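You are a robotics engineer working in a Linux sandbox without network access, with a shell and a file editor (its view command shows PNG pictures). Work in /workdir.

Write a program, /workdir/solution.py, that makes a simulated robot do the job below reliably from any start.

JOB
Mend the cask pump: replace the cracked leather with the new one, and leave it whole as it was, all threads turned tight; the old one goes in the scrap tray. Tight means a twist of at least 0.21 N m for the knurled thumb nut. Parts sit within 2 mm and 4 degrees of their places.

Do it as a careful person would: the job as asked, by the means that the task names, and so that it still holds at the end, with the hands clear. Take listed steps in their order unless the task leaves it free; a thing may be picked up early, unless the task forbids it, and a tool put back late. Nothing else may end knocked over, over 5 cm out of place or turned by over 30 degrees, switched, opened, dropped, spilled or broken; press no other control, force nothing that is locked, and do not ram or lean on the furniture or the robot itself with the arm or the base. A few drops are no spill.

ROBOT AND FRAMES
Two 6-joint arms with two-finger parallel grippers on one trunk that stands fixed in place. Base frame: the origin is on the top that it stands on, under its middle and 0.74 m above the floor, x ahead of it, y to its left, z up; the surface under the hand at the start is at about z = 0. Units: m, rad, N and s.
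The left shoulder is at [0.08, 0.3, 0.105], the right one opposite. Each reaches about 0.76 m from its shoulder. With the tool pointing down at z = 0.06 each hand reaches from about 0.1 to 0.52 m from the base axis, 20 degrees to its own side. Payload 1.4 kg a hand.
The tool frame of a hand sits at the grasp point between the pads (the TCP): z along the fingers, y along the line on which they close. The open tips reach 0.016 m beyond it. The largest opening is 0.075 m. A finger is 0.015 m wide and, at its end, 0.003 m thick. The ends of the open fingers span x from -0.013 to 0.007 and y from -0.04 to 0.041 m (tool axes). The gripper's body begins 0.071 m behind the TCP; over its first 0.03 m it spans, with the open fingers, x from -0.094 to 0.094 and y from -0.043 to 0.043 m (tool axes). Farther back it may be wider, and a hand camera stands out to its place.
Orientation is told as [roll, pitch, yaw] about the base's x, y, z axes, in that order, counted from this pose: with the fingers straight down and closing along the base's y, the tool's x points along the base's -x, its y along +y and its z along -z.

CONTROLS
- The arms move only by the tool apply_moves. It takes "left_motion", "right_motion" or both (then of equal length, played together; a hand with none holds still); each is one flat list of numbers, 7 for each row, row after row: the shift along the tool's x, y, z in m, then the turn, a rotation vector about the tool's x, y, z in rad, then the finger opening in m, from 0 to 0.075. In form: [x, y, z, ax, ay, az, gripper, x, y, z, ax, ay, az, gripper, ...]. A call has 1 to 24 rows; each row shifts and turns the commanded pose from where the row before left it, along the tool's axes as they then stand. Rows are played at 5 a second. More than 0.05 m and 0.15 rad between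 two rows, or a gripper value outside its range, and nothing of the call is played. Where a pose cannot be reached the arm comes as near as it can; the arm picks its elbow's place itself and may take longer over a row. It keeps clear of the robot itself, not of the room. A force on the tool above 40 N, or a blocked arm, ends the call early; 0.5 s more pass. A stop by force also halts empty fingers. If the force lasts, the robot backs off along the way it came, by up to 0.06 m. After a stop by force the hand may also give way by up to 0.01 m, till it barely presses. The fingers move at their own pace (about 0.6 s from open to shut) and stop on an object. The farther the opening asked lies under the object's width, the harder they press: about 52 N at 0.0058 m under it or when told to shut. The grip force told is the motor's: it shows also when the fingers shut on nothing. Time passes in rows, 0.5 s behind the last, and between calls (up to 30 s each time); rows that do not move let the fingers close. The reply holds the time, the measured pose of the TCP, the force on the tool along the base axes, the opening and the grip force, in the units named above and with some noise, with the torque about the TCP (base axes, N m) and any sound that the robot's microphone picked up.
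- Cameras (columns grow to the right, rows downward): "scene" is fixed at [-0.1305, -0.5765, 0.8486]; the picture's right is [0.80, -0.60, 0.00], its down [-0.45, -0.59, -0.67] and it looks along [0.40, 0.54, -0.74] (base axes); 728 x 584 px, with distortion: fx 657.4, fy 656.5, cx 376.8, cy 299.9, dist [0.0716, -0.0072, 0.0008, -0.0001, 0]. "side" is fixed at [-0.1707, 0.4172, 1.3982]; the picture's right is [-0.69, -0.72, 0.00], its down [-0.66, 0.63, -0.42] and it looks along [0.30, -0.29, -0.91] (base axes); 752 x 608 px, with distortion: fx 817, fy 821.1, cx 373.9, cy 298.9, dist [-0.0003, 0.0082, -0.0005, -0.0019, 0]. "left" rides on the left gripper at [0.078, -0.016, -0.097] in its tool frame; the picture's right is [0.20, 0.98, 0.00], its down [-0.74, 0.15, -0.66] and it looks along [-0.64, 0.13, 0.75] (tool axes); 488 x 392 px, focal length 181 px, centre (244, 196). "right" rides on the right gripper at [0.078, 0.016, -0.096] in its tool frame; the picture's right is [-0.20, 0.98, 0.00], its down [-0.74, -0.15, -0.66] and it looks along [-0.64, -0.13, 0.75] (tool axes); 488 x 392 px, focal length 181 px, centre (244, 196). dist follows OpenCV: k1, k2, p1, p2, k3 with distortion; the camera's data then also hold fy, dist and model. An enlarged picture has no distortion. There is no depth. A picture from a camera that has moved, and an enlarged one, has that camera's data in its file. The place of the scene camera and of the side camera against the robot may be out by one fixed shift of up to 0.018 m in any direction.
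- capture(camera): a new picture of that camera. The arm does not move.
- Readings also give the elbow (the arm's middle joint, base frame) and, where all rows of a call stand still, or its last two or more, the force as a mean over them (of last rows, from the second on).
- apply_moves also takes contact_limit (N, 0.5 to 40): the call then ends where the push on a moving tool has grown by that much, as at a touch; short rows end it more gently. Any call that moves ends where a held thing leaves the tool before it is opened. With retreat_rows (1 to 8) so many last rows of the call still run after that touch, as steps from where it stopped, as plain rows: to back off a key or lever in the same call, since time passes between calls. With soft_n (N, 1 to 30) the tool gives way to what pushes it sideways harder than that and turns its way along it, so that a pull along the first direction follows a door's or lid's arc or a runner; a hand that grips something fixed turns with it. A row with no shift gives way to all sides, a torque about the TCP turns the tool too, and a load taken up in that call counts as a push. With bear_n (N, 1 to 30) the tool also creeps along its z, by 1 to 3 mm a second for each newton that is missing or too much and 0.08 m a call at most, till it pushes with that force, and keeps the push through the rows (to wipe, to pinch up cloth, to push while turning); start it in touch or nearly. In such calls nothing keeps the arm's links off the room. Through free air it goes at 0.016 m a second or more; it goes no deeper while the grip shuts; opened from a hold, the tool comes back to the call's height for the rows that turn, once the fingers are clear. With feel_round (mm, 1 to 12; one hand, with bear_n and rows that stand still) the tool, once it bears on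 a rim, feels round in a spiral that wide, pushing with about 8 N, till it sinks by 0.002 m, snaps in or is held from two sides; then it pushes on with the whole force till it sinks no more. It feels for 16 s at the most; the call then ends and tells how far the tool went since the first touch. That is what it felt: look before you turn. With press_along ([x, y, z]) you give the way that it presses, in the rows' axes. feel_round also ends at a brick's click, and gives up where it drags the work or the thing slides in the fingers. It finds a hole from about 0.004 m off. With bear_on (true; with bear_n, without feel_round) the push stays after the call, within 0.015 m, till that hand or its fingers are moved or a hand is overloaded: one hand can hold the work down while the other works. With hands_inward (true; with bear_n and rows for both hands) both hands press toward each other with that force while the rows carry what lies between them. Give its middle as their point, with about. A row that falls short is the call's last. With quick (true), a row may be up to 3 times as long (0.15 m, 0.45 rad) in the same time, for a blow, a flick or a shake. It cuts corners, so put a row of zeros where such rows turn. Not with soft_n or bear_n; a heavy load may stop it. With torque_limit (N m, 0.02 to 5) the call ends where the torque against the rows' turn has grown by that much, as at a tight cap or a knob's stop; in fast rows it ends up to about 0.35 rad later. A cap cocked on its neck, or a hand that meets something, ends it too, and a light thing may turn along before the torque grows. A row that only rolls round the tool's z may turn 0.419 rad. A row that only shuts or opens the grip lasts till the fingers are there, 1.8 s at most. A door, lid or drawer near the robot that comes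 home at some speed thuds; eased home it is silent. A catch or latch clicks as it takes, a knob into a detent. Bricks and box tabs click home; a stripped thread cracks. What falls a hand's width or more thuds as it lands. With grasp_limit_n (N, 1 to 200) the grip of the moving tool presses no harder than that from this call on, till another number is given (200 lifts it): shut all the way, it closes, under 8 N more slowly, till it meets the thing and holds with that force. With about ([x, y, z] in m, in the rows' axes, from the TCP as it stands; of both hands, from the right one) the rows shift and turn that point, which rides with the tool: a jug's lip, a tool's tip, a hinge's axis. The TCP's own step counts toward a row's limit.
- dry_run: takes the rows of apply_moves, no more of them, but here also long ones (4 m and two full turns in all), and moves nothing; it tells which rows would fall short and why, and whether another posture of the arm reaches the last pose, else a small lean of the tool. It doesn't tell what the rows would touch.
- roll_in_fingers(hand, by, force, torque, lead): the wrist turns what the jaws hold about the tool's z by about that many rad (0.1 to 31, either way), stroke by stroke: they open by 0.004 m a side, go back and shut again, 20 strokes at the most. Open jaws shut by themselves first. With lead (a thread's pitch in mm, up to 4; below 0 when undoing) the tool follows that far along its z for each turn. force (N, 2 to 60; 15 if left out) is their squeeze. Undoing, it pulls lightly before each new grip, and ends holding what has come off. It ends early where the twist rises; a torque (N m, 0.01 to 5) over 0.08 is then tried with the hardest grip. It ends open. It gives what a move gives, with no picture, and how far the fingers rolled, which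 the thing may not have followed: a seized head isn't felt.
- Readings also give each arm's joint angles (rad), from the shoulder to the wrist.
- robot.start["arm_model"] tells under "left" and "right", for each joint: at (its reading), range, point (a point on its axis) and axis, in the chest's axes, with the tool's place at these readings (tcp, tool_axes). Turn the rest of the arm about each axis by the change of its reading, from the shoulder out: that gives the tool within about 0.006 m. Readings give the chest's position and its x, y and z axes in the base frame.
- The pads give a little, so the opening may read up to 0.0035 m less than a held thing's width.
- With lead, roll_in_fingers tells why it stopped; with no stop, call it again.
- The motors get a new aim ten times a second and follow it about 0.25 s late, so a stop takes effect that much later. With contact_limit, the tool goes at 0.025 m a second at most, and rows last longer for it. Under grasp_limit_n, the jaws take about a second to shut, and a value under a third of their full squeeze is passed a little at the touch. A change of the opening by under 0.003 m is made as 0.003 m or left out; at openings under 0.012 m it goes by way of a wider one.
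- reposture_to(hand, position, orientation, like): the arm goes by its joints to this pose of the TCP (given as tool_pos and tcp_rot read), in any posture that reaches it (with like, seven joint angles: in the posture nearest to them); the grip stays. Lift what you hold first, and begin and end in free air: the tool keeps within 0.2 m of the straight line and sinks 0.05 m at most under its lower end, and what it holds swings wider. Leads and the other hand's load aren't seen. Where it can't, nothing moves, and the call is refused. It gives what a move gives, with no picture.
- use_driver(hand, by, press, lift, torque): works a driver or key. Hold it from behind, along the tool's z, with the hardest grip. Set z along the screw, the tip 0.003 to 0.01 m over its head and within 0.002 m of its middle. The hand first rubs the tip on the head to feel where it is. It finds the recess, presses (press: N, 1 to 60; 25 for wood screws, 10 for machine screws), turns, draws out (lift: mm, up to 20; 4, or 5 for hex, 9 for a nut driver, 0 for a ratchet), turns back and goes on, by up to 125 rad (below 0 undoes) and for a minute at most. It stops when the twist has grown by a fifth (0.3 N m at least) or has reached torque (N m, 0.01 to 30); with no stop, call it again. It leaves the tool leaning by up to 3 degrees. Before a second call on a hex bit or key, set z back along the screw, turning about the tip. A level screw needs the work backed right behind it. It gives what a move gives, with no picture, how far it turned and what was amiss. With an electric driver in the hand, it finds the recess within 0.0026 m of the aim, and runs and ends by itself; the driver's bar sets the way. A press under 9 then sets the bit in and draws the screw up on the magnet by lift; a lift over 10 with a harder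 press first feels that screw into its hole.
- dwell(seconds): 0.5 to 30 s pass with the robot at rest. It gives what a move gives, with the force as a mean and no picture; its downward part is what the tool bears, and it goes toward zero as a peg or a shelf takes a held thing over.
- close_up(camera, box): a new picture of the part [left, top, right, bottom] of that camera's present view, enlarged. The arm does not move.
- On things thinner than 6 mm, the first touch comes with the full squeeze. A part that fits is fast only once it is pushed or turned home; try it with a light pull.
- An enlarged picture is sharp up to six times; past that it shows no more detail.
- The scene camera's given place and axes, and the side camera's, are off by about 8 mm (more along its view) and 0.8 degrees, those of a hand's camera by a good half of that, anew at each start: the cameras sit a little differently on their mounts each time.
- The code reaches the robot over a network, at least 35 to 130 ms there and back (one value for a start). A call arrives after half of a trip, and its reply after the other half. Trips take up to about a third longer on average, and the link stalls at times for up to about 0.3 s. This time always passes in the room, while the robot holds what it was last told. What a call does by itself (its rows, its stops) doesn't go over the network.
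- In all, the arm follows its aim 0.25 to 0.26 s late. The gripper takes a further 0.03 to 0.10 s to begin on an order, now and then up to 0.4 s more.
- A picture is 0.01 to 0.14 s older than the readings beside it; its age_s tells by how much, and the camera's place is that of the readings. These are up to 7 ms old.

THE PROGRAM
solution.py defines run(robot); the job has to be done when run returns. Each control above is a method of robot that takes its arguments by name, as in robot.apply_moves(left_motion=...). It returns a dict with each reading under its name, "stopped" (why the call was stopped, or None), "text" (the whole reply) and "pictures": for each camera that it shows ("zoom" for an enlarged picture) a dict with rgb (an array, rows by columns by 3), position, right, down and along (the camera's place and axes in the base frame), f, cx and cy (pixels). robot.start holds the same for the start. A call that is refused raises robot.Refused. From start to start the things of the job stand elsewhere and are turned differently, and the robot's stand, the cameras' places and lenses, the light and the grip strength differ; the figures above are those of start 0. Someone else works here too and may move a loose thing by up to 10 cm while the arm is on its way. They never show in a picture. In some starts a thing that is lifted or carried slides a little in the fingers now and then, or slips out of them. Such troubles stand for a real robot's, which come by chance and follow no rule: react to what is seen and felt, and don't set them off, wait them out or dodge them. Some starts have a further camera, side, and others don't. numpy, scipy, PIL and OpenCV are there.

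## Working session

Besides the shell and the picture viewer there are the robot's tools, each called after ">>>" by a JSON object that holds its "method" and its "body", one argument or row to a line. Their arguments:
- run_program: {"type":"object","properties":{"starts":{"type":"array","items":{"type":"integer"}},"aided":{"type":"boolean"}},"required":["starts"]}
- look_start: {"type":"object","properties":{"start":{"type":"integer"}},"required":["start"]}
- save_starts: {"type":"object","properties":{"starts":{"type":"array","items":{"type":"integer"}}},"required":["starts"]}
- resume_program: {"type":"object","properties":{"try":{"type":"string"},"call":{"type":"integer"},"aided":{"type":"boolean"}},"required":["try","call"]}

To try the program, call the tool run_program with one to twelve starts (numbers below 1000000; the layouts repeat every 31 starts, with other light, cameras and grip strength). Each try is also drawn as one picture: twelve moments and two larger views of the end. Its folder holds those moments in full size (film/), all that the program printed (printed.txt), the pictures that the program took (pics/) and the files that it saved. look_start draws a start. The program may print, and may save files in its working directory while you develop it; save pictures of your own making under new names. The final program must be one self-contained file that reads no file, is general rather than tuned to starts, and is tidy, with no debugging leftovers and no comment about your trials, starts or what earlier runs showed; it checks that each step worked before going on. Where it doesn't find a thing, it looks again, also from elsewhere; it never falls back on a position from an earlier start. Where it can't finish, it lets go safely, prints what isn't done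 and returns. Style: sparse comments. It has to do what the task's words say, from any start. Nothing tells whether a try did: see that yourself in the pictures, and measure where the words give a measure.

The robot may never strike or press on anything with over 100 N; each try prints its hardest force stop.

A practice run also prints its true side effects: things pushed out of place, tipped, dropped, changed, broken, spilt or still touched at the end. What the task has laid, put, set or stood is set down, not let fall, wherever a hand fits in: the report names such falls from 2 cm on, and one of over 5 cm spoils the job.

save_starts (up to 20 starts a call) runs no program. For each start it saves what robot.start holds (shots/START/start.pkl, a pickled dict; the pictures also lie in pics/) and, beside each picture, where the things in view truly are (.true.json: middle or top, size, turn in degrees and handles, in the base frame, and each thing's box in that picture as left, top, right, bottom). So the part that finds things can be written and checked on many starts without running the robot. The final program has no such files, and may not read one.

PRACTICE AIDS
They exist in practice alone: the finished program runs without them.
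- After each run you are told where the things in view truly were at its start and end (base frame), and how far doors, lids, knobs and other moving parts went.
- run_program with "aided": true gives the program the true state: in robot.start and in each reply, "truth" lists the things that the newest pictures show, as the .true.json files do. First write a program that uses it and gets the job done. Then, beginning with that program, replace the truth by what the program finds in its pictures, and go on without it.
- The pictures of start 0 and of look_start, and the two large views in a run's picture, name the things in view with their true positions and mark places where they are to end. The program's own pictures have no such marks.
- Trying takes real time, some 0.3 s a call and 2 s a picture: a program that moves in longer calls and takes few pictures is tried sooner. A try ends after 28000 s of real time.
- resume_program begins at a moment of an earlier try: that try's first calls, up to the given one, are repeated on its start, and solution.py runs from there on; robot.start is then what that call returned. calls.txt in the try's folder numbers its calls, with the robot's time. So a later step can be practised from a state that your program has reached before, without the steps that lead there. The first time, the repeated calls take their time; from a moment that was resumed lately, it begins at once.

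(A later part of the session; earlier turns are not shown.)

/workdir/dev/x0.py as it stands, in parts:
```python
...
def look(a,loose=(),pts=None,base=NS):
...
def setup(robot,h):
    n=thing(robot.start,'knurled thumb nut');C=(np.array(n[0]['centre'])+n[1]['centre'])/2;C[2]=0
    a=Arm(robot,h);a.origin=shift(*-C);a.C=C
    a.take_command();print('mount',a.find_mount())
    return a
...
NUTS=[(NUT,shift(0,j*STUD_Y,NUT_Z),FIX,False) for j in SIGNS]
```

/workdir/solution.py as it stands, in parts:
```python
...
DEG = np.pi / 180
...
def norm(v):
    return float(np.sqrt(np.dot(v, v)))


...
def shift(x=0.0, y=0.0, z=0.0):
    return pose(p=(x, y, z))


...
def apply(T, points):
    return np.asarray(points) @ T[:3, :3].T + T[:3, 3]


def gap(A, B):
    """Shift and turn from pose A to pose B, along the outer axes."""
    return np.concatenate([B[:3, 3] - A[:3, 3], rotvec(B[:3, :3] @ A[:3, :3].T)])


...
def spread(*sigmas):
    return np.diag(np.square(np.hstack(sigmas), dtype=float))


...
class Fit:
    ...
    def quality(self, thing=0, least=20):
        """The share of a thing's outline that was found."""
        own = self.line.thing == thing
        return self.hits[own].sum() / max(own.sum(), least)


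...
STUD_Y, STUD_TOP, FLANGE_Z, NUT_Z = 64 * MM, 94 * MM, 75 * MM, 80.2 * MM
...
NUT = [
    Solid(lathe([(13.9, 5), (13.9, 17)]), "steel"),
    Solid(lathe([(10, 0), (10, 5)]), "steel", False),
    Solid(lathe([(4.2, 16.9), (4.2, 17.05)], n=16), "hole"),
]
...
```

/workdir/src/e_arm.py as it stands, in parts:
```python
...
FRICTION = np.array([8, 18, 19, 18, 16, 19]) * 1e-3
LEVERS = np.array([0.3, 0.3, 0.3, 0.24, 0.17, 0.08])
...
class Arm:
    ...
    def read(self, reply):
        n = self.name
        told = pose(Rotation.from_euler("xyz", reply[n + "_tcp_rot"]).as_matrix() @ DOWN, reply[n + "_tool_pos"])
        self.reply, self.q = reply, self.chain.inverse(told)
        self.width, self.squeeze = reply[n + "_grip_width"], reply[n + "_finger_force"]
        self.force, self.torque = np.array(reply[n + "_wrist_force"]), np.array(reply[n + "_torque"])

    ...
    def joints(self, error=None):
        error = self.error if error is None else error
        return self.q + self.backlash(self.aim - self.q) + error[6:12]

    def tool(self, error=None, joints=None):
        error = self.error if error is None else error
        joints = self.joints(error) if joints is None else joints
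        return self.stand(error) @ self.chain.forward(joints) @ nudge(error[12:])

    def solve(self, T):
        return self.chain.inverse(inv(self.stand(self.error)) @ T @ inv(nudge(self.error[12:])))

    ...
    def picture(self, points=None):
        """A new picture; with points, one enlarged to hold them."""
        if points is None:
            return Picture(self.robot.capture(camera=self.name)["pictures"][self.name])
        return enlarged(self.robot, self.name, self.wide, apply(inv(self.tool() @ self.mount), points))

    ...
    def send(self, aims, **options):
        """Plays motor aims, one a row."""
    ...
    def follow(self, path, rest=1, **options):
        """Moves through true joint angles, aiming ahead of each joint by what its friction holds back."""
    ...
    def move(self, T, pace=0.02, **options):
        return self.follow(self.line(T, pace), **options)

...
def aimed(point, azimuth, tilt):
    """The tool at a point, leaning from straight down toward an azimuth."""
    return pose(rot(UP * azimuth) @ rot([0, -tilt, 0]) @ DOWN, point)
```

```bash
cd /workdir && cat src/c_shapes.py src/d_kin.py src/e_arm.py
```

```text
# ---------------------------------------------------------------- shapes, in mm

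def lathe(rings, x=0, y=0, n=32):
    a = np.arange(n) * 2 * np.pi / n
    return np.vstack([np.c_[x + r * np.cos(a), y + r * np.sin(a), np.full(n, z)] for r, z in rings])


def lying(rings, z):
    return lathe(rings, n=16)[:, ::-1] + [0, 0, z]


SIGNS = (1, -1)
CORNERS = list(product(SIGNS, SIGNS))
STUD_Y, STUD_TOP, FLANGE_Z, NUT_Z = 64 * MM, 94 * MM, 75 * MM, 80.2 * MM

BOARD_EDGE = [(0.3, 0), (1.5, 0.4), (2.6, 1.5), (3, 3), (3, 21.2), (2.6, 22.7), (1.5, 23.8), (0.3, 24.2)]
BASE = [
    Solid(np.vstack([lathe(BOARD_EDGE, 57 * i, 97 * j, 12) for i, j in CORNERS]), "board"),
    *(Solid(lathe([(4, 24.2), (3.2, 26.5)], 45 * i, 85 * j, 16), "steel") for i, j in CORNERS),
    Solid(lathe([(42, 24.2), (42, 29.2)], n=48), "green"),
    Solid(lathe([(39, 29), (22, 39)]), "green", False),
    Solid(lathe([(22, 30), (22, 61)]), "green", False),
    Solid(np.vstack([lathe([(14, 61.1), (14, 70.2)], 0, 64 * j, 16) for j in SIGNS]
                    + [list(product((-38.2, 38.2), (0,), (61.1, 70.2)))]), "green"),
    Solid(lathe([(34, 70), (34, 74)]), "green", False),
    Solid(lying([(8, 20), (8, 60)], 45), "brass", False),
]
BARREL = [
    Solid(lathe([(34, 0), (34, 5.2)], n=48), "brass"),
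    *(Solid(lathe([(13, 0), (13, 5.2)], 0, 64 * j), "brass") for j in SIGNS),
    *(Solid([(i * x, j * y, z) for i in SIGNS for x, y in ((27.3, 15), (11.2, 56)) for z in (0, 5.2)], "brass")
      for j in SIGNS),
    Solid(lathe([(23.9, 5), (23.9, 100.2)]), "brass"),
    Solid(lathe([(27, 100.2), (27, 110.2), (12, 115)]), "brass"),
    Solid(lathe([(3.5, 115), (3.5, 140)], n=12), "steel", False),
    Solid(lying([(7.8, -31), (9.1, -10), (9.1, 10), (7.8, 31)], 143.3), "handle"),
    Solid(lying([(6.9, -20), (6.9, -46)], 84.2), "brass"),
    Solid(np.vstack([lying([(6.9, -46), (6, -56)], 84.2), lathe([(6.9, 74), (6.9, 60)], -64, 0, 12)]), "brass", False),
]
NUT = [
    Solid(lathe([(13.9, 5), (13.9, 17)]), "steel"),
    Solid(lathe([(10, 0), (10, 5)]), "steel", False),
    Solid(lathe([(4.2, 16.9), (4.2, 17.05)], n=16), "hole"),
]

# A finger from its tip up: z, x of its back edge, y of its inner and of its outer face.
FINGER = [(13.7, -5.5, -0.4, 2.85), (11.6, -7.4, -0.3, 3.2), (-13, -31, 1.0, 7.64), (-49.5, -61.6, 2.9, 23),
          (-62, -94, 3.6, 24)]
FINGER_FRONT = 5.7
FINGERS = {s: [Solid([(x, s * y, z) for z, back, inner, outer in FINGER[a:b]
                      for x in (FINGER_FRONT, back) for y in (inner, outer)], "hand", a < 3)
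               for a, b in ((0, 3), (2, 4), (3, 5))] for s in SIGNS}
PALM = [Solid(list(product((-94, 6), (-44, 44), (-58, -90))), "hand", False),
        Solid(lathe([(30, -90), (30, -190)], -44, 0, 12), "hand", False)]


# ---------------------------------------------------------------- the arm's geometry

LOW = np.array([-2.583, -1.535, 0.035, -1.535, 0.035, -2.059])
HIGH = np.array([3.019, 2.059, 3.054, 1.535, 3.106, 2.059])
SHOULDER = np.array([0.02, 0.105])
UPPER_ARM, FOREARM, FOREARM_RISE, WRIST = 0.264, np.hypot(0.245, 0.06), np.arctan2(0.06, 0.245), 0.074
WRIST_IN_TOOL = np.array([-0.044, 0.0, -0.1663])
LEVEL_TOOL = np.array([[0.0, 0, 1], [0, 1, 0], [-1, 0, 0]])


class Chain:
    """One arm's kinematics in the base frame; side is 1 for the left arm and -1 for the right."""

    def __init__(self, side, foot):
        self.side, self.foot = side, np.array([foot[0], foot[1], 0.0])

    def frames(self, q):
        """The tool's pose, a point on each joint and each joint's axis."""
        s = self.side
        out = np.array([np.cos(q[0]), -s * np.sin(q[0]), 0])
        across = np.array([-out[1], out[0], 0])
        fore, pitch = q[1] + q[2] - np.pi / 2 - FOREARM_RISE, q[1] + q[2] + q[3] - np.pi / 2
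        shoulder = self.foot + SHOULDER[0] * out + SHOULDER[1] * UP
        elbow = shoulder + UPPER_ARM * (np.sin(q[1]) * out + np.cos(q[1]) * UP)
        bend = elbow + FOREARM * (np.cos(fore) * out - np.sin(fore) * UP)
        ahead, top = np.cos(pitch) * out - np.sin(pitch) * UP, np.sin(pitch) * out + np.cos(pitch) * UP
        wrist = bend + WRIST * ahead
        R = np.array([ahead, across, top]).T @ rot([0, 0, s * (q[4] - np.pi / 2)]) @ rot([-s * q[5], 0, 0]) @ LEVEL_TOOL
        points = np.array([self.foot, shoulder, elbow, bend, wrist, wrist])
        axes = np.array([-s * UP, across, across, across, s * top, -s * R[:, 2]])
        return pose(R, wrist - R @ WRIST_IN_TOOL), points, axes

    def forward(self, q):
        return self.frames(q)[0]

    def jacobian(self, q):
        T, points, axes = self.frames(q)
        return np.vstack([np.cross(axes, T[:3, 3] - points).T, axes.T])

    def inverse(self, T):
        s = self.side
        wrist = apply(T, WRIST_IN_TOOL) - self.foot
        azimuth = heading(wrist)
        R = rot(-UP * azimuth) @ T[:3, :3] @ LEVEL_TOOL.T
        pitch = np.arctan2(-R[2, 0], R[0, 0])
        x, z = np.array([norm(wrist[:2]) - WRIST * np.cos(pitch), wrist[2] + WRIST * np.sin(pitch)]) - SHOULDER
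        fold = (x * x + z * z - UPPER_ARM ** 2 - FOREARM ** 2) / (2 * UPPER_ARM * FOREARM)
        fold = np.arccos(np.clip(fold, -1, 1))
        raised = np.arctan2(x, z) - np.arctan2(FOREARM * np.sin(fold), UPPER_ARM + FOREARM * np.cos(fold))
        elbow = fold + FOREARM_RISE
        return np.array([-s * azimuth, raised, elbow, pitch + np.pi / 2 - raised - elbow,
                         np.pi / 2 + s * np.arcsin(np.clip(R[1, 0], -1, 1)), s * np.arctan2(R[1, 2], R[1, 1])])


def joint_room(q):
    """How far the joints are from their ends and the elbow from straight."""
    return min((q - LOW).min(), (HIGH - q).min(), (q[2] - FOREARM_RISE - 0.2) / 3, (1.3 - abs(q[4] - np.pi / 2)))


# ---------------------------------------------------------------- one arm with its camera

OPEN = 0.075
FRICTION = np.array([8, 18, 19, 18, 16, 19]) * 1e-3
LEVERS = np.array([0.3, 0.3, 0.3, 0.24, 0.17, 0.08])
MOUNT_DOUBT = spread(0.0025, 0.0025, 0.0055, [0.005] * 3)
LOCAL_DOUBT = spread([0.0006] * 3, [0.003] * 3)


class Arm:
    """Poses are true ones in the pump's frame; `error` holds what pictures have told about the readings:
    a shift and turn of the foot, joint offsets, and a last small part that only holds near the newest picture."""

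    def __init__(self, robot, name):
        self.robot, self.name = robot, name
        self.side = 1 if name == "left" else -1
        self.chain = Chain(self.side, robot.start["arm_model"][name]["point"][0])
        self.read(robot.start)
        self.aim, self.way, self.grip = self.q.copy(), np.zeros(6), OPEN
        self.friction, self.sag = FRICTION.copy(), np.zeros(6)
        self.mount = inv(self.chain.forward(self.q)) @ Picture(robot.start["pictures"][name]).told
        self.wide = Picture(robot.start["pictures"][name])
        self.origin = np.eye(4)
        self.error = np.zeros(18)
        self.doubt = block_diag(spread([0.014] * 3, 0.004, 0.004, 0.015, 0.006, 0.009, 0.006, [0.04] * 3), LOCAL_DOUBT)
        self.seen_at = self.q.copy()

    def read(self, reply):
        n = self.name
        told = pose(Rotation.from_euler("xyz", reply[n + "_tcp_rot"]).as_matrix() @ DOWN, reply[n + "_tool_pos"])
        self.reply, self.q = reply, self.chain.inverse(told)
        self.width, self.squeeze = reply[n + "_grip_width"], reply[n + "_finger_force"]
        self.force, self.torque = np.array(reply[n + "_wrist_force"]), np.array(reply[n + "_torque"])

    def stand(self, error):
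        return self.origin @ shift(*self.chain.foot) @ nudge(error[:6]) @ shift(*-self.chain.foot)

    def backlash(self, lag):
        return np.array([-0.0035 * np.tanh(3 * lag[0] / FRICTION[0]), 0, 0, 0, 0, 0])

    def joints(self, error=None):
        error = self.error if error is None else error
        return self.q + self.backlash(self.aim - self.q) + error[6:12]

    def tool(self, error=None, joints=None):
        error = self.error if error is None else error
        joints = self.joints(error) if joints is None else joints
        return self.stand(error) @ self.chain.forward(joints) @ nudge(error[12:])

    def solve(self, T):
        return self.chain.inverse(inv(self.stand(self.error)) @ T @ inv(nudge(self.error[12:])))

    def hand_scene(self, mount=None):
        T = inv(self.mount if mount is None else mount)
        return [(FINGERS[s], T @ shift(0, s * self.width / 2)) for s in SIGNS] + [(PALM, T)]

    def picture(self, points=None):
        """A new picture; with points, one enlarged to hold them."""
        if points is None:
            return Picture(self.robot.capture(camera=self.name)["pictures"][self.name])
        return enlarged(self.robot, self.name, self.wide, apply(inv(self.tool() @ self.mount), points))

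    def find_mount(self):
        """Finds how the camera sits from the fingers in its picture."""
        picture = self.picture(apply(self.tool(), [(0, -0.06, 0.03), (0, 0.06, 0.03), (0, 0.065, -0.05), (0, -0.065, -0.05)]))
        fit = Fit(picture, lambda x: self.hand_scene(self.mount @ nudge(x)), MOUNT_DOUBT, 2)
        found = min(fit.quality(0), fit.quality(1)) > 0.6
        if found:
            self.mount = self.mount @ nudge(fit.x)
        return found

    def take_command(self):
        """Sets the commanded pose to the one that is read, so that it is known."""
        T = self.chain.forward(self.q)
        self.aim = self.q.copy()
        self.read(self.robot.reposture_to(hand=self.name, position=T[:3, 3].tolist(),
                                          orientation=Rotation.from_matrix(T[:3, :3] @ DOWN).as_euler("xyz").tolist(),
                                          like=np.insert(self.q, 2, 0).tolist()))

    def send(self, aims, **options):
        """Plays motor aims, one a row."""
        rows, T = [], self.chain.forward(self.aim)
        for aim in aims:
            aim = np.clip(aim, LOW + 0.005, HIGH - 0.005)
            step = gap(T, self.chain.forward(aim))
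            for q in np.linspace(self.aim, aim, int(max(norm(step[:3]) / 0.045, norm(step[3:]) / 0.14)) + 2)[1:]:
                before, T = T, self.chain.forward(q)
                rows.append([*gap(np.eye(4), inv(before) @ T), self.grip])
            self.aim = aim
        for first in range(0, len(rows), 24):
            options[self.name + "_motion"] = np.ravel(rows[first:first + 24]).tolist()
            self.read(self.robot.apply_moves(**options))
            if self.reply["stopped"]:
                print("STOP", self.reply["stopped"])
                return False
        return True

    def follow(self, path, rest=1, **options):
        """Moves through true joint angles, aiming ahead of each joint by what its friction holds back."""
        aims, last = [], self.joints()
        self.way = np.clip((self.aim - self.q - self.sag) / self.friction, -1, 1)
        for joints in path:
            self.way = np.clip(self.way + (joints - last) * LEVERS / 0.0002, -1, 1)
            lag = self.way * self.friction
            aims.append(joints - self.error[6:12] - self.backlash(lag) + lag + self.sag)
            last = joints
        return self.send(aims + aims[-1:] * rest, **options)

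    def line(self, T, pace=0.02, start=None):
        start = self.tool() if start is None else start
        step = gap(start, T)
        n = int(max(norm(step[:3]) / pace, norm(step[3:]) / min(0.12, pace * 10))) + 1
        return [self.solve(moved(start, step * (i + 1) / n)) for i in range(n)]

    def move(self, T, pace=0.02, **options):
        return self.follow(self.line(T, pace), **options)

    def set_grip(self, width, **options):
        self.grip = width
        self.send([self.aim], **options)


def enlarged(robot, camera, wide, X):
    uv = wide.project(X)
    middle, half = (uv.max(0) + uv.min(0)) / 2, np.clip((np.ptp(uv, axis=0) / wide.size).max(), 1 / 6, 1) * wide.size / 2
    middle = np.clip(middle, half, wide.size - half)
    box = np.round(np.r_[middle - half, middle + half]).astype(int).tolist()
    return Picture(robot.close_up(camera=camera, box=box)["pictures"]["zoom"])


def aimed(point, azimuth, tilt):
    """The tool at a point, leaning from straight down toward an azimuth."""
    return pose(rot(UP * azimuth) @ rot([0, -tilt, 0]) @ DOWN, point)
```

```bash
cd /workdir && cat dev/x0.py dev/x1.py dev/t8.py dev/mont.py
```

```text
import pickle
np.set_printoptions(precision=1,suppress=True,linewidth=190)
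def thing(r,name): return [t for t in r['truth'] if t['name']==name]
NS=BASE+[Solid(s.points/MM+[0,0,75],LOOKS[s.look],s.traced) for s in BARREL]
def look(a,loose=(),pts=None,base=NS):
    p=a.picture(pts)
    rho=np.exp(-norm((a.q-a.seen_at)*LEVERS)/0.03)*0.9;a.seen_at=a.q.copy()
    F=np.r_[np.ones(12),[rho]*6];a.error*=F;a.doubt=a.doubt*np.outer(F,F);a.doubt[12:,12:]+=LOCAL_DOUBT*(1-rho**2)
    def build(x):
        C=inv(a.tool(a.error+x[:18])@a.mount)
        return [(base,C)]+[(S,(inv(a.mount) if held else C)@T@nudge(x[18+6*i:24+6*i])) for i,(S,T,P,held) in enumerate(loose)]+a.hand_scene()
    T0=a.tool()
    f=Fit(p,build,block_diag(a.doubt,*[l[2] for l in loose]),1+len(loose))
    a.error=a.error+f.x[:18];a.doubt=f.cov[:18,:18]
    f.jump=gap(T0,a.tool())*1000
    f.T=[l[1]@nudge(f.x[18+6*i:24+6*i]) for i,l in enumerate(loose)]
    return f
def setup(robot,h):
    n=thing(robot.start,'knurled thumb nut');C=(np.array(n[0]['centre'])+n[1]['centre'])/2;C[2]=0
    a=Arm(robot,h);a.origin=shift(*-C);a.C=C
    a.take_command();print('mount',a.find_mount())
    return a
FIX=spread([1e-5]*6)
NUTS=[(NUT,shift(0,j*STUD_Y,NUT_Z),FIX,False) for j in SIGNS]
def run(robot):
    a=setup(robot,'right');rng=np.random.default_rng(0);log=[]
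    for p,az,ti in (([0,-.2,.14],40,25),([-.03,-.13,.13],50,45),([0,-.12,.11],90,48),([-.04,-.11,.11],45,48)):
        a.move(aimed(p,az*DEG,ti*DEG));f=look(a,NUTS);print(round(f.quality(),2),f.jump)
    for i in range(24):
        T=aimed(np.array([-.03,-.125,.11])+rng.uniform(-1,1,3)*.012,(60+rng.uniform(-5,5))*DEG,48*DEG)
        a.move(T,[.02,.004][i//12]);e=gap(T,a.tool())*1000;lag=(a.aim-a.q)*1000
        a.send([a.aim]*2);lag2=(a.aim-a.q)*1000
        f=look(a,NUTS);print(e,np.round(lag*a.way),np.round((lag2-lag)*a.way),f.jump)
    T=aimed([-.03,-.125,.11],60*DEG,48*DEG)
    for i in range(5):
        a.move(shift(.004,-.004,.008)@T);a.move(T,.004);print('rep',gap(T,a.tool())*1000,np.round((a.aim-a.q)*1000))
exec(open('dev/base0.py').read());C0=Chain
exec(open('dev/pm.py').read());exec(open('src/d_kin.py').read())
for h,s in(('left',1),('right',-1)):
    q=np.array([.4,.2,1.7,.8,1.2,.6]);c=Chain(s,(0.06,.3*s));print(abs(c.forward(q)-C0(h).fk(q)).max(),c.inverse(c.forward(q))-q,abs(c.jacobian(q)-C0(h).fk(q,True)[1]).max())
def seg(a,b,d=6): return np.linspace(a,b,int(np.linalg.norm(np.subtract(a,b)[:3])/d)+2)
def balls(side,w):
    P=[]
    for s in(-1,1):
        Z=np.r_[14:-66:-5];back=np.interp(-Z,[-14,-11.6,13,50,58],[-5,-7.4,-31,-62,-94]);t=np.interp(-Z,[-14,13,50,62],[3,7.6,23,24])
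        for z,b,tt in zip(Z,back,t): P.append(seg((5.7,s*(w/2+tt),z,0),(b,s*(w/2+tt),z,0)))
    for z in(-68,-78,-88):
        c=[(0,-41),(0,41),(-90,41),(-90,-41),(0,-41)]
        for a,b in zip(c,c[1:]): P.append(seg((*a,z,0),(*b,z,0)))
    P.append(seg((-44,0,-110,29),(-44,0,-190,29),12));P.append(seg((-16,-4*side,-122,6),(88,-18*side,-108,6)));P.append([(88,-18*side,-108,17),(-83,0,-105,17)])
    return np.vstack(P)*MM
def cyl(P,r,z0,z1):
    a=np.hypot(P[:,0],P[:,1])-r;b=np.maximum(z0-P[:,2],P[:,2]-z1);return np.hypot(np.maximum(a,0),np.maximum(b,0))+np.minimum(np.maximum(a,b),0)
def cap(P,a,b,r):
    a=np.array(a);d=np.array(b)-a;t=np.clip((P-a)@d/(d@d),0,1);return np.linalg.norm(P-a-t[:,None]*d,axis=1)-r
def clear(T,B):
    P=apply(T,B[:,:3])*1000
    return (np.min([cyl(P,24,80,180),cyl(P,27,175,187),cap(P,(-25,0,218),(25,0,218),9.5),cap(P,(0,0,159),(-55,0,159),7),cap(P,(-55,0,159),(-64,0,140),8),P[:,2]-24],0)-B[:,3]*1000).min()
AZ=np.arange(-180,180,3);TI=(-5,0,5,10,20,30,40,50,60,70,80)
def Tn(j,az,ti): return shift(0,.064*j,.091)@tool((0,0,0),az,ti)@shift(.003,0,-.004)
CL={(s,j,ti):np.array([clear(Tn(j,az,ti),balls(s,38)) for az in AZ]) for s in(1,-1) for j in(1,-1) for ti in TI}
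L=sorted(set((round(t['centre'][0]+.018,3),t['centre'][1]) for s in range(31) for t in json.load(open(f'shots/{s}/pics/000_scene.true.json'))['things'] if t['name']=='pump barrel'))
for c in L:
  for j in(1,-1):
    o=[]
    for s in(1,-1):
        ch=Chain(s,(0.06,.3*s))
        for ti in TI:
            ok=[]
            for az,cl in zip(AZ,CL[s,j,ti]):
                q=ch.inverse(shift(*c)@Tn(j,az,ti)) if cl>3 else None
                ok.append(cl>3 and joint_room(q)>.07 and q[1]>-1.0 and q[2]<2.8)
            r=np.flatnonzero(np.diff(np.r_[0,ok,0])).reshape(-1,2)
            if len(r):
                a,b=r[np.argmax(r[:,1]-r[:,0])]
                if b-a>7: o.append(f"{'LR'[s<0]}{ti}:{AZ[a]}+{AZ[b-1]-AZ[a]}")
    print(c,j,' '.join(o))
import sys,cv2,numpy as np
# usage: mont.py out cols width files...
out,cols,w=sys.argv[1],int(sys.argv[2]),int(sys.argv[3])
ims=[]
for f in sys.argv[4:]:
    im=cv2.imread(f); h=int(w*0.8)
    im=cv2.resize(im,(w,h),interpolation=cv2.INTER_AREA if im.shape[1]>w else cv2.INTER_CUBIC)
    lab='/'.join(f.replace('runs/','').replace('pics/','').split('/')[-2:])[:-4]
    cv2.putText(im,lab,(3,14),0,0.45,(0,255,255),1); ims.append(im)
while len(ims)%cols: ims.append(ims[0]*0)
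cv2.imwrite(out,np.vstack([np.hstack(ims[i:i+cols]) for i in range(0,len(ims),cols)]))
```

View /workdir/start0/pics/000_scene.png

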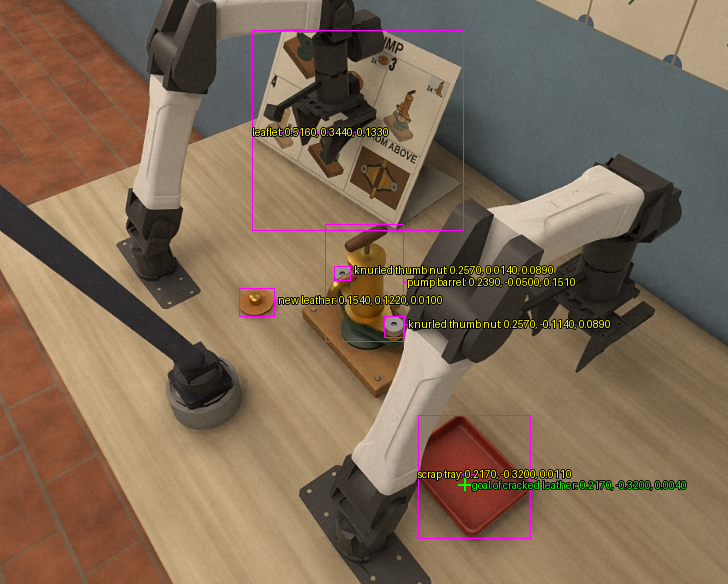

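View /workdir/start0/pics/000_side.png

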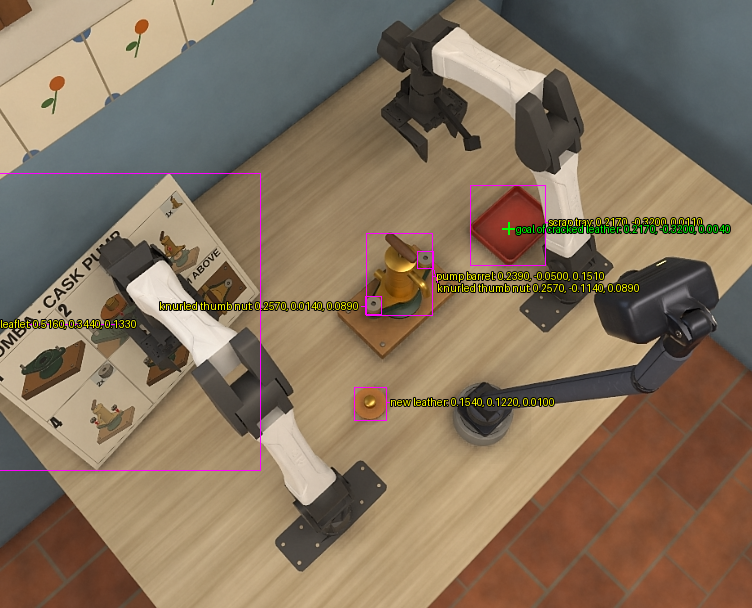

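```bash
cd /workdir && cat runs/008_start15/printed.txt | head -60; ls runs/008_start15 runs/008_start15/pics | head -30; cat shots/0/pics/000_scene.true.json | head -c 2500
```

```text
mount True
0.89 [  1.2 -11.3  -8.6 -64.   60.2 -46.9]
0.92 [-1.1 -0.8 -0.6  0.9  5.2  3.1]
0.87 [ 0.6 -0.3 -0.6 -1.  -2.4 -1. ]
0.95 [ 0.4  0.1  0.6 -0.7 -1.4 -1.6]
[-0.5 -0.9 -3.6 -7.7  9.2 -3.7] [ 8. 10. 16. 19. 18. 22.] [-0. -1. -1. -0. -7. -9.] [ 0.4  0.1  0.5 -0.5 -0.6 -1.5]
[-0.2 -0.3 -2.9 -3.2 -0.2 -0.3] [ 9. 16. 28. 27. 19. 18.] [-1. -1. -2. -4. -5. -4.] [ 0.   0.1  0.1 -1.  -0.1 -1. ]
[  1.5   0.7   4.9   8.4 -11.6  -5.7] [ 7. 11.  1. 18.  9. 16.] [ 1. -0. -0.  0. -1. -4.] [-0.1 -0.1 -0.1 -1.3  0.8  1. ]
[-0.5  0.6  0.4  1.9 -5.5 -2.2] [14. 13. 15. 24. 23. 23.] [-2. -1. -2.  2. -6. -4.] [ 0.4 -0.1 -0.1 -1.3 -0.4 -1.4]
[ -1.8  -1.3  -5.5 -12.7  12.1   6.7] [ 9.  9. 13. 22. 12. 13.] [-0.  0. -2. -6. -2.  1.] [ 0.1  0.   0.1 -0.7 -0.1 -0.5]
[-0.6 -0.2  1.6  8.4 -9.3  5.1] [ 9.  5. 12. 23. 11. 15.] [-1.  1.  1. -4.  1. -1.] [ 0.4 -0.3 -0.1 -1.3 -0.8 -1. ]
[ 0.9  0.3 -4.1 -4.3  3.2  1.6] [ 7.  8. 26. 29. 15. 16.] [-2. -0. -2. -8. -6. -6.] [ 0.1 -0.  -0.  -1.1  0.  -0.5]
[-1.6 -1.6 -1.7 -3.2  2.1  0.7] [ 8. 12. 11. 20. 16. 20.] [ 0. -0. -1. -6. -6. -7.] [-0.5  0.2 -0.2 -0.6  1.5  1.5]
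[ 0.6 -1.4  0.4  0.6 -4.5 -0.8] [13. 13. 16. 18. 17. 24.] [ 0.  0. -0. -0. -2. -1.] [-0.1  0.  -0.1 -0.3  0.2  0.3]
[ 0.1  1.  -3.3 -5.1  3.3  5.8] [ 9.  8. 23. 25. 14. 15.] [-3.  0.  0. -6. -4. -3.] [ 0.1 -0.   0.2 -0.1 -0.3 -0.6]
[-0.9 -0.3  0.4 -3.2 -2.9  7.6] [ 9. 15. 20. 23. 15. 11.] [ 0.  0.  0. -1.  0. -1.] [-0.  -0.  -0.2 -0.7  0.5 -0.3]
[-2.  -1.5 -5.7 -7.9 16.8  1.7] [11. 11. 10. 19.  8.  0.] [-1.  0. -1. -0.  1.  0.] [ 0.2 -0.1  0.2 -0.3 -0.5 -0.4]
[-0.  -1.7 -0.9 -4.7 -1.1 -6.3] [ 8. 14. 23. 16.  8. 17.] [-1. -1.  0.  0. -2. -2.] [-0.6  0.1 -0.3 -0.7  1.4  1.5]
[ -1.5   0.5  -3.2 -10.3   8.2   8.6] [13.  8. 19. 22. 15. 14.] [-0. -1.  0.  1. -1. -1.] [ 0.4  0.   0.4  0.5 -0.8 -1.4]
[  0.4  -1.8  -3.6 -13.4  10.3  -6.4] [11.  7. 20. 25. 12. 18.] [ 1. -0. -0. -0.  1.  0.] [-0.2  0.1  0.2  0.4 -0.   0.6]
[ 0.2  0.5  1.2  5.7 -7.   5.7] [ 7. 13. 17. 23. 11. 14.] [ 0. -1. -2.  2. -2. -2.] [ 0.4 -0.2 -0.2 -1.1 -0.5 -1.2]
[ -0.    0.   -3.9 -10.5   6.2   3.3] [ 7.  5. 20. 19. 17. 15.] [-0. -0. -1. -1.  0.  0.] [-0.1 -0.3 -0.2 -1.  -0.2  0.1]
[-0.6  0.3 -1.  -0.4 -1.8  6.7] [ 9. 18. 23. 21. 13. 14.] [-0. -0. -0. -1. -0. -0.] [-0.1 -0.1 -0.5 -1.9  0.8 -0.1]
[ -0.2  -2.2  -5.2 -15.3  14.5  -4.5] [12.  6. 21. 25. 15. 19.] [ -8.  -1.  -2.  -3. -13.  -6.] [-0.6  0.3  0.2  1.   1.   1.8]
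[-0.7  0.5 -1.2  2.2 -2.3  5.4] [ 9.  6. 27. 26. 13. 16.] [-1.  0. -2. -4. -1. -0.] [ 0.1 -0.1 -0.2 -0.9  0.2 -0.6]
[-1.2  0.5 -0.  -4.1 -3.5  2. ] [16. 16. 18. 19. 24. 19.] [-1.  0. -0.  0. -2. -2.] [ 0.2 -0.1 -0.2 -0.9 -0.  -0.9]
[-1.7  0.6 -0.7  6.2  3.9  1.4] [ 6. 13. 26. 24. 11. 13.] [ 0.  0. -1. -2. -2.  2.] [-0.1 -0.2 -0.2 -1.3  0.1  0.5]
[-0.1 -1.3 -0.9 -0.   4.6 -6. ] [12. 16. 22. 17. 17. 15.] [-5. -3. -2. -2. -7. -0.] [-0.2  0.  -0.  -0.3  0.3  0.6]
[  0.2  -0.6  -3.5 -10.5   7.9  -4.6] [ 7.  8. 20. 19. 11. 17.] [ 0.  1.  1. -2.  1. -1.] [-0.3  0.1  0.1  0.   0.4  1. ]
rep [  0.6  -1.6  -4.2 -11.6   9.1 -10.6] [  9.   8.  16. -19.   8.  14.]
rep [ 0.3 -0.8 -4.  -9.6  8.7 -4.6] [  9.   7.  16. -17.  12.  17.]
rep [  0.4  -1.8  -3.8 -10.4  11.4 -10.6] [ 11.   9.  17. -22.  11.  14.]
rep [ 0.7 -0.5 -3.1 -9.7  4.1 -8.1] [  6.   9.  18. -16.   5.  15.]
rep [ 0.6 -1.  -3.5 -9.7  8.4 -2.4] [ 11.   7.  19. -20.  15.  21.]
runs/008_start15:
calls.txt
film
film.png
pics
printed.txt
solution.py

runs/008_start15/pics:
000_left.json
000_left.png
000_right.json
000_right.png
000_scene.json
000_scene.png
000_side.json
000_side.png
002_zoom.json
002_zoom.png
004_right.json
004_right.png
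007_right.json
007_right.png
009_right.json
009_right.png
011_right.json
011_right.png
015_right.json
015_right.png
018_right.json
{"time_s": 0.0, "things": [{"name": "new leather", "centre": [0.154, 0.122, 0.01], "size": [0.058, 0.058, 0.02], "yaw": -126.0, "tilt": 0, "foot_top_z": [0.0, 0.02], "box": [239, 288, 274, 316]}, {"name": "pump barrel", "centre": [0.239, -0.05, 0.151], "size": [0.154, 0.105, 0.152], "yaw": -90.0, "tilt": 0, "foot_top_z": [0.075, 0.228], "box": [325, 224, 403, 341]}, {"name": "knurled thumb nut", "centre": [0.257, 0.014, 0.089], "size": [0.028, 0.028, 0.017], "yaw": -90.0, "tilt": 0, "foot_top_z": [0.08, 0.097], "box": [334, 266, 350, 280]}, {"name": "knurled thumb nut", "centre": [0.257, -0.114, 0.089], "size": [0.028, 0.028, 0.017], "yaw": -90.0, "tilt": 0, "foot_top_z": [0.08, 0.097], "box": [384, 316, 404, 337]}, {"name": "scrap", "top": [0.217, -0.32, 0.004], "size": [0.132, 0.102], "yaw": -90.0}, {"name": "leaflet", "centre": [0.516, 0.344, 0.133], "size": [0.42, 0.193, 0.265], "yaw": -82.0, "tilt": 0, "foot_top_z": [0.0, 0.265], "box": [252, 30, 463, 230]}, {"name": "scrap tray", "centre": [0.217, -0.32, 0.011], "size": [0.14, 0.11, 0.022], "yaw": -90.0, "tilt": 0, "foot_top_z": [0.0, 0.022], "box": [418, 415, 530, 538]}]}
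```

```bash
cd /workdir && python - <<'E'
s=open('src/e_arm.py').read()
s=s.replace('''    def set_grip(self''','''    def settle(self, T, within=0.0006, tries=6):
        """Corrects the aim until the tool stands at T."""
        for k in range(tries):
            miss = gap(self.tool(), T)
            if norm(miss[:3]) < within and norm(miss[3:]) < 20 * within:
                break
            need, lag = self.solve(T) - self.joints(), self.aim - self.q
            worth = np.abs(need) * LEVERS > within / 4
            ahead = np.sign(need) * np.where(need * lag > 0, np.maximum(np.abs(lag), 0.6 * FRICTION), 0.6 * FRICTION)
            aim = np.where(worth, self.q + need + ahead, self.aim)
            self.send([aim, aim])
        self.tries=k
        return norm(gap(self.tool(), T)[:3])

    def set_grip(self''')
s=s.replace("self.friction, self.sag = FRICTION.copy()","self.friction, self.sag = FRICTION*[.8,.6,.7,.8,.7,.7]")
open('src/e_arm.py','w').write(s)
E
cat > dev/x2.py <<'E'
def at_nut(N,az,ti=48*DEG): return aimed(apply(N,[0,0,.011]),az,ti)@shift(-.0005,0,-.006)
def run(robot):
    a=setup(robot,'right')
    for p,az,ti in (([0,-.2,.14],40,25),([-.03,-.13,.13],50,45),([0,-.12,.11],90,48),([-.04,-.11,.11],45,48)):
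        a.move(aimed(p,az*DEG,ti*DEG));f=look(a,NUTS);print(round(f.quality(),2),f.jump)
    N=shift(0,-STUD_Y,NUT_Z);A0,A1=40*DEG,100*DEG
    a.set_grip(.04)
    a.move(shift(-.03*np.cos(A0),-.03*np.sin(A0),.01)@at_nut(N,A0));look(a,NUTS)
    a.move(at_nut(N,A0),.01)
    for k in range(8):
        e=a.settle(at_nut(N,A0));print('settle',round(e*1000,2),a.tries)
        f=look(a,[(NUT,N,spread(1e-4,1e-4,.001,[1e-4]*3),False)]);print('q',round(f.quality(),2),round(f.quality(1),2),f.jump,'z',round(f.T[0][2,3]*1000,2))
        N=shift(0,-STUD_Y,f.T[0][2,3])
        a.set_grip(0.02);print(' grip',a.width,a.squeeze,a.force,a.torque*100,gap(at_nut(N,A0),a.tool())*1000)
        if k==0:
            a.picture()
            for az in np.arange(42,101,4)*DEG:
                a.follow([a.solve(at_nut(N,az))]);print('  ',round(az/DEG),a.width,a.force,a.torque*100,gap(at_nut(N,az),a.tool())*1000)
            print(a.reply['text'])
        else:
            a.follow([a.solve(at_nut(N,az)) for az in np.linspace(A0,A1,10)[1:]]);print('  ',a.width,a.force,a.torque*100,gap(at_nut(N,A1),a.tool())*1000)
        a.set_grip(.04)
        a.follow([a.solve(at_nut(N,az)) for az in np.linspace(A1,A0,10)[1:]])
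E
cat src/[a-e]_*.py dev/x0.py dev/x2.py > solution.py
```

```text
(no output)
```

>>> {"method": "run_program", "body": {
  "starts": [15],
  "aided": true
}}

```text
start 15: the program ran to its end; ended at 137 s after 117 calls; force stops 0; side effects: cp barrel is still touched; picture: runs/009_start15/film.png
truly, at the start (base frame, m): new leather middle [0.215, 0.193, 0.01], turned -82.0 degrees; pump barrel middle [0.289, 0.05, 0.151], turned -90.0 degrees; knurled thumb nut middle [0.307, 0.114, 0.089], turned -90.0 degrees; knurled thumb nut middle [0.307, -0.014, 0.089], turned -90.0 degrees; scrap top [0.267, -0.22, 0.004], turned -90.0 degrees; leaflet middle [0.522, 0.403, 0.133], turned -94.0 degrees; scrap tray middle [0.267, -0.22, 0.011], turned -90.0 degrees
truly, at the end (base frame, m): new leather middle [0.215, 0.193, 0.01], turned -82.0 degrees; pump barrel middle [0.29, 0.05, 0.151], turned -90.0 degrees; knurled thumb nut middle [0.307, 0.114, 0.089], turned -90.0 degrees; knurled thumb nut middle [0.307, -0.014, 0.09], turned -60.0 degrees; scrap top [0.267, -0.22, 0.004], turned -90.0 degrees; leaflet middle [0.522, 0.403, 0.133], turned -94.0 degrees; scrap tray middle [0.267, -0.22, 0.011], turned -90.0 degrees
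 -19.5]
   98 0.0269 [-2.4 -2.3  0. ] [-16.  10.  -6.] [ -1.5  -6.   -2.6 -16.6   7.4 -26.7]
t: 37.6
left_tool_pos: [0.3975, 0.2928, 0.1106]
left_tcp_rot: [-0.014, 0.0, 0.005]
left_wrist_force: [0.2, -0.3, 0.1]
left_torque: [-0.01, 0.03, 0.0]
left_grip_width: 0.075
left_finger_force: 0.0
left_joint angles: [0.012, 0.428, 0.0, 1.361, 1.353, 1.557, 0.017]
left_elbow: [0.1888, 0.2978, 0.3448]
right_tool_pos: [0.304, -0.0127, 0.1092]
right_tcp_rot: [-0.122, -0.894, 1.811]
right_wrist_force: [-2.4, -2.3, 0.0]
right_torque: [-0.16, 0.1, -0.06]
right_grip_width: 0.0269
right_finger_force: 55.4
right_joint angles: [0.637, 0.014, 0.0, 2.039, 0.504, 0.841, -0.887]
right_elbow: [0.079, -0.2862, 0.3691]
right joints allow a turn about the tool's z of: [3.142, -1.047]
chest position: [0.0001, -0.0, 0.1051]
chest axes: [[1.0, 0.0, 0.0], [0.0, 1.0, 0.0], [0.0, 0.0, 1.0]]
settle 4.13 5
q 0.84 0.0 [-0.6  0.4  0.5  0.6  1.   2.2] z 80.2
 grip 0.027 55.2 [-8.2 -4.3  1.8] [-11.  10.  11.] [ -2.8  -3.1  -1.2 -12.2  12.1 -10.3]
   0.027 [-1.9 -1.2  0. ] [-5.  6. -3.] [ -1.5  -4.9  -1.8 -16.3  12.6 -19.8]
settle 4.76 5
q 0.83 0.0 [-0.5  0.4 -0.   0.6  0.7  1.5] z 80.2
 grip 0.0254 32.9 [-10.3  -4.4   3.8] [-15.   2.  -2.] [-3.1 -3.5 -1.2 -4.3 19.3 -7.2]
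   0.0254 [-1.6 -2.8  0.5] [-20.  18. -10.] [ -2.1  -5.4  -1.9 -21.2  16.6 -26.1]
settle 5.18 5
q 0.82 0.0 [-0.4  0.5  0.2  1.4  1.   0.8] z 80.2
 grip 0.0253 33.6 [-10.9  -5.7   2.6] [ 1. 21.  4.] [ -4.1  -4.3  -1.3 -14.5  10.1   0.1]
   0.0253 [-2.4 -1.1 -1. ] [-20.   9.  -9.] [ -1.9  -6.4  -1.7 -26.1  16.  -25.4]
settle 5.38 5
q 0.84 0.0 [-0.4  0.4  0.1  1.3  1.   0.8] z 80.2
 grip 0.0253 33.5 [-9.7 -4.   3. ] [-2. 25. 11.] [ -4.5  -4.5  -2.  -19.1  14.9   1.6]
   0.0253 [-2.1 -1.9  1.5] [-17.  10.  -7.] [ -2.1  -6.5  -2.5 -29.2  18.9 -32.1]
settle 5.3 5
q 0.87 0.0 [ 0.2  0.2  0.1  0.1 -0.2 -0.5] z 80.2
 grip 0.0253 33.1 [-9.9 -3.8  7. ] [-8. 28.  3.] [ -4.2  -4.3  -1.9 -13.6  16.5   0.2]
   0.0253 [-1.9 -2.1  1.3] [-19.  14.  -7.] [ -1.8  -6.3  -2.4 -24.1  14.5 -24.4]
settle 4.79 5
q 0.87 0.0 [-0.4  0.2 -0.2 -0.2  0.6  1.2] z 80.2
 grip 0.0253 33.2 [-12.   -5.6   3.9] [-17. -17.   4.] [-4.5 -4.4 -2.  -8.7 23.9 -3.7]
   0.0253 [-1.  -1.5  0.6] [-19.  12.  -8.] [ -1.9  -6.6  -2.7 -28.9  17.4 -26.8]
settle 4.27 5
q 0.85 0.0 [-0.5  0.2 -0.3  0.5  1.1  1. ] z 80.2
 grip 0.0253 33.7 [-7.9  0.3 -0.3] [-8.  9.  3.] [ -3.7  -3.7  -0.7 -15.8   6.7   5.4]
   0.0253 [-3.5 -1.3  0.7] [-20.   6.  -8.] [ -2.4  -5.4  -2.  -20.9  14.7 -22.3]
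```

```bash
cd /workdir && head -24 runs/009_start15/printed.txt; ls runs/009_start15/pics/*.png | tr '\n' ' '; python dev/mont.py dev/m.png 3 488 $(ls runs/009_start15/pics/*right.png | sed -n '5,10p')
```

```text
mount True
0.88 [  1.3 -11.4  -8.5 -63.5  58.3 -47.1]
0.93 [-0.8 -0.8 -0.7 -0.1  5.2  2.9]
0.86 [ 0.6 -0.3 -0.6 -1.2 -1.8 -1.3]
0.94 [ 0.5 -0.2  0.4 -0.5 -0.9 -3.2]
settle 3.87 5
q 0.75 0.0 [-2.   1.3 -0.2  1.5  3.6  4.3] z 80.2
 grip 0.027 54.7 [-8.1 -7.1  5.3] [-24.  -5.   4.] [-3.5 -3.6 -1.7 -5.4 21.3 -1.9]
   42 0.0269 [-3.5 -4.3  7.1] [23. 21. -8.] [-5.7 -3.3 -2.8 -7.6 28.7 -7.6]
   46 0.0269 [-4.1 -4.6  6.1] [10. 13. -7.] [ -5.5  -3.6  -2.4 -12.4  31.2  -4.7]
   50 0.0269 [-3.2 -3.3  6.6] [ 7.  4. -7.] [ -5.4  -4.   -2.5 -14.1  29.4  -5.3]
   54 0.0269 [-1.6 -1.2  1.5] [-13.  23.  -9.] [ -5.1  -4.1  -2.6 -14.4  25.9  -8.6]
   58 0.0269 [-2.6 -3.1  0.6] [ -9.  16. -13.] [ -4.5  -4.4  -2.2 -12.1  20.6 -14.6]
   62 0.0269 [-4.2 -4.1  1.9] [-13.   5.  -1.] [-4.1 -4.6 -2.5 -4.1 15.7 -8.2]
   66 0.0269 [-3.4 -3.1  1.3] [ 7.  1. -5.] [ -4.3  -4.7  -2.7  -8.2  18.3 -13.3]
   70 0.0269 [-3.4 -3.3  0.7] [ 2.  2. -5.] [ -3.9  -5.2  -2.4 -14.8  18.6  -8.1]
   74 0.0269 [-2.9 -3.2  0.9] [-13.  -5.  -5.] [ -3.3  -5.7  -2.5 -13.   15.6  -8.7]
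   78 0.0269 [-3.  -3.1  1.2] [-9.  5. -8.] [ -3.5  -5.4  -2.8 -12.6  13.1 -18. ]
   82 0.0269 [-1.7 -2.3  1.3] [-5.  2. -7.] [ -2.6  -5.6  -2.5 -14.1  13.4 -17. ]
   86 0.0269 [-2.5 -3.4  0.1] [-1.  6. -7.] [ -2.7  -5.8  -2.5 -17.6  12.4 -22.8]
   90 0.0269 [-1.8 -2.2 -0.5] [-10.  15.  -1.] [ -1.8  -6.2  -2.6 -16.   10.3 -17.5]
   94 0.0269 [-2.1 -2.4  0.4] [ 0.  1. -9.] [ -1.6  -6.3  -2.5 -18.6   9.7 -19.5]
   98 0.0269 [-2.4 -2.3  0. ] [-16.  10.  -6.] [ -1.5  -6.   -2.6 -16.6   7.4 -26.7]
t: 37.6
runs/009_start15/pics/000_left.png runs/009_start15/pics/000_right.png runs/009_start15/pics/000_scene.png runs/009_start15/pics/000_side.png runs/009_start15/pics/002_zoom.png runs/009_start15/pics/004_right.png runs/009_start15/pics/007_right.png runs/009_start15/pics/009_right.png runs/009_start15/pics/011_right.png runs/009_start15/pics/015_right.png runs/009_start15/pics/024_right.png runs/009_start15/pics/026_right.png runs/009_start15/pics/055_right.png runs/009_start15/pics/068_right.png runs/009_start15/pics/081_right.png runs/009_start15/pics/095_right.png runs/009_start15/pics/108_right.png runs/009_start15/pics/122_right.png runs/009_start15/pics/134_right.png 
```

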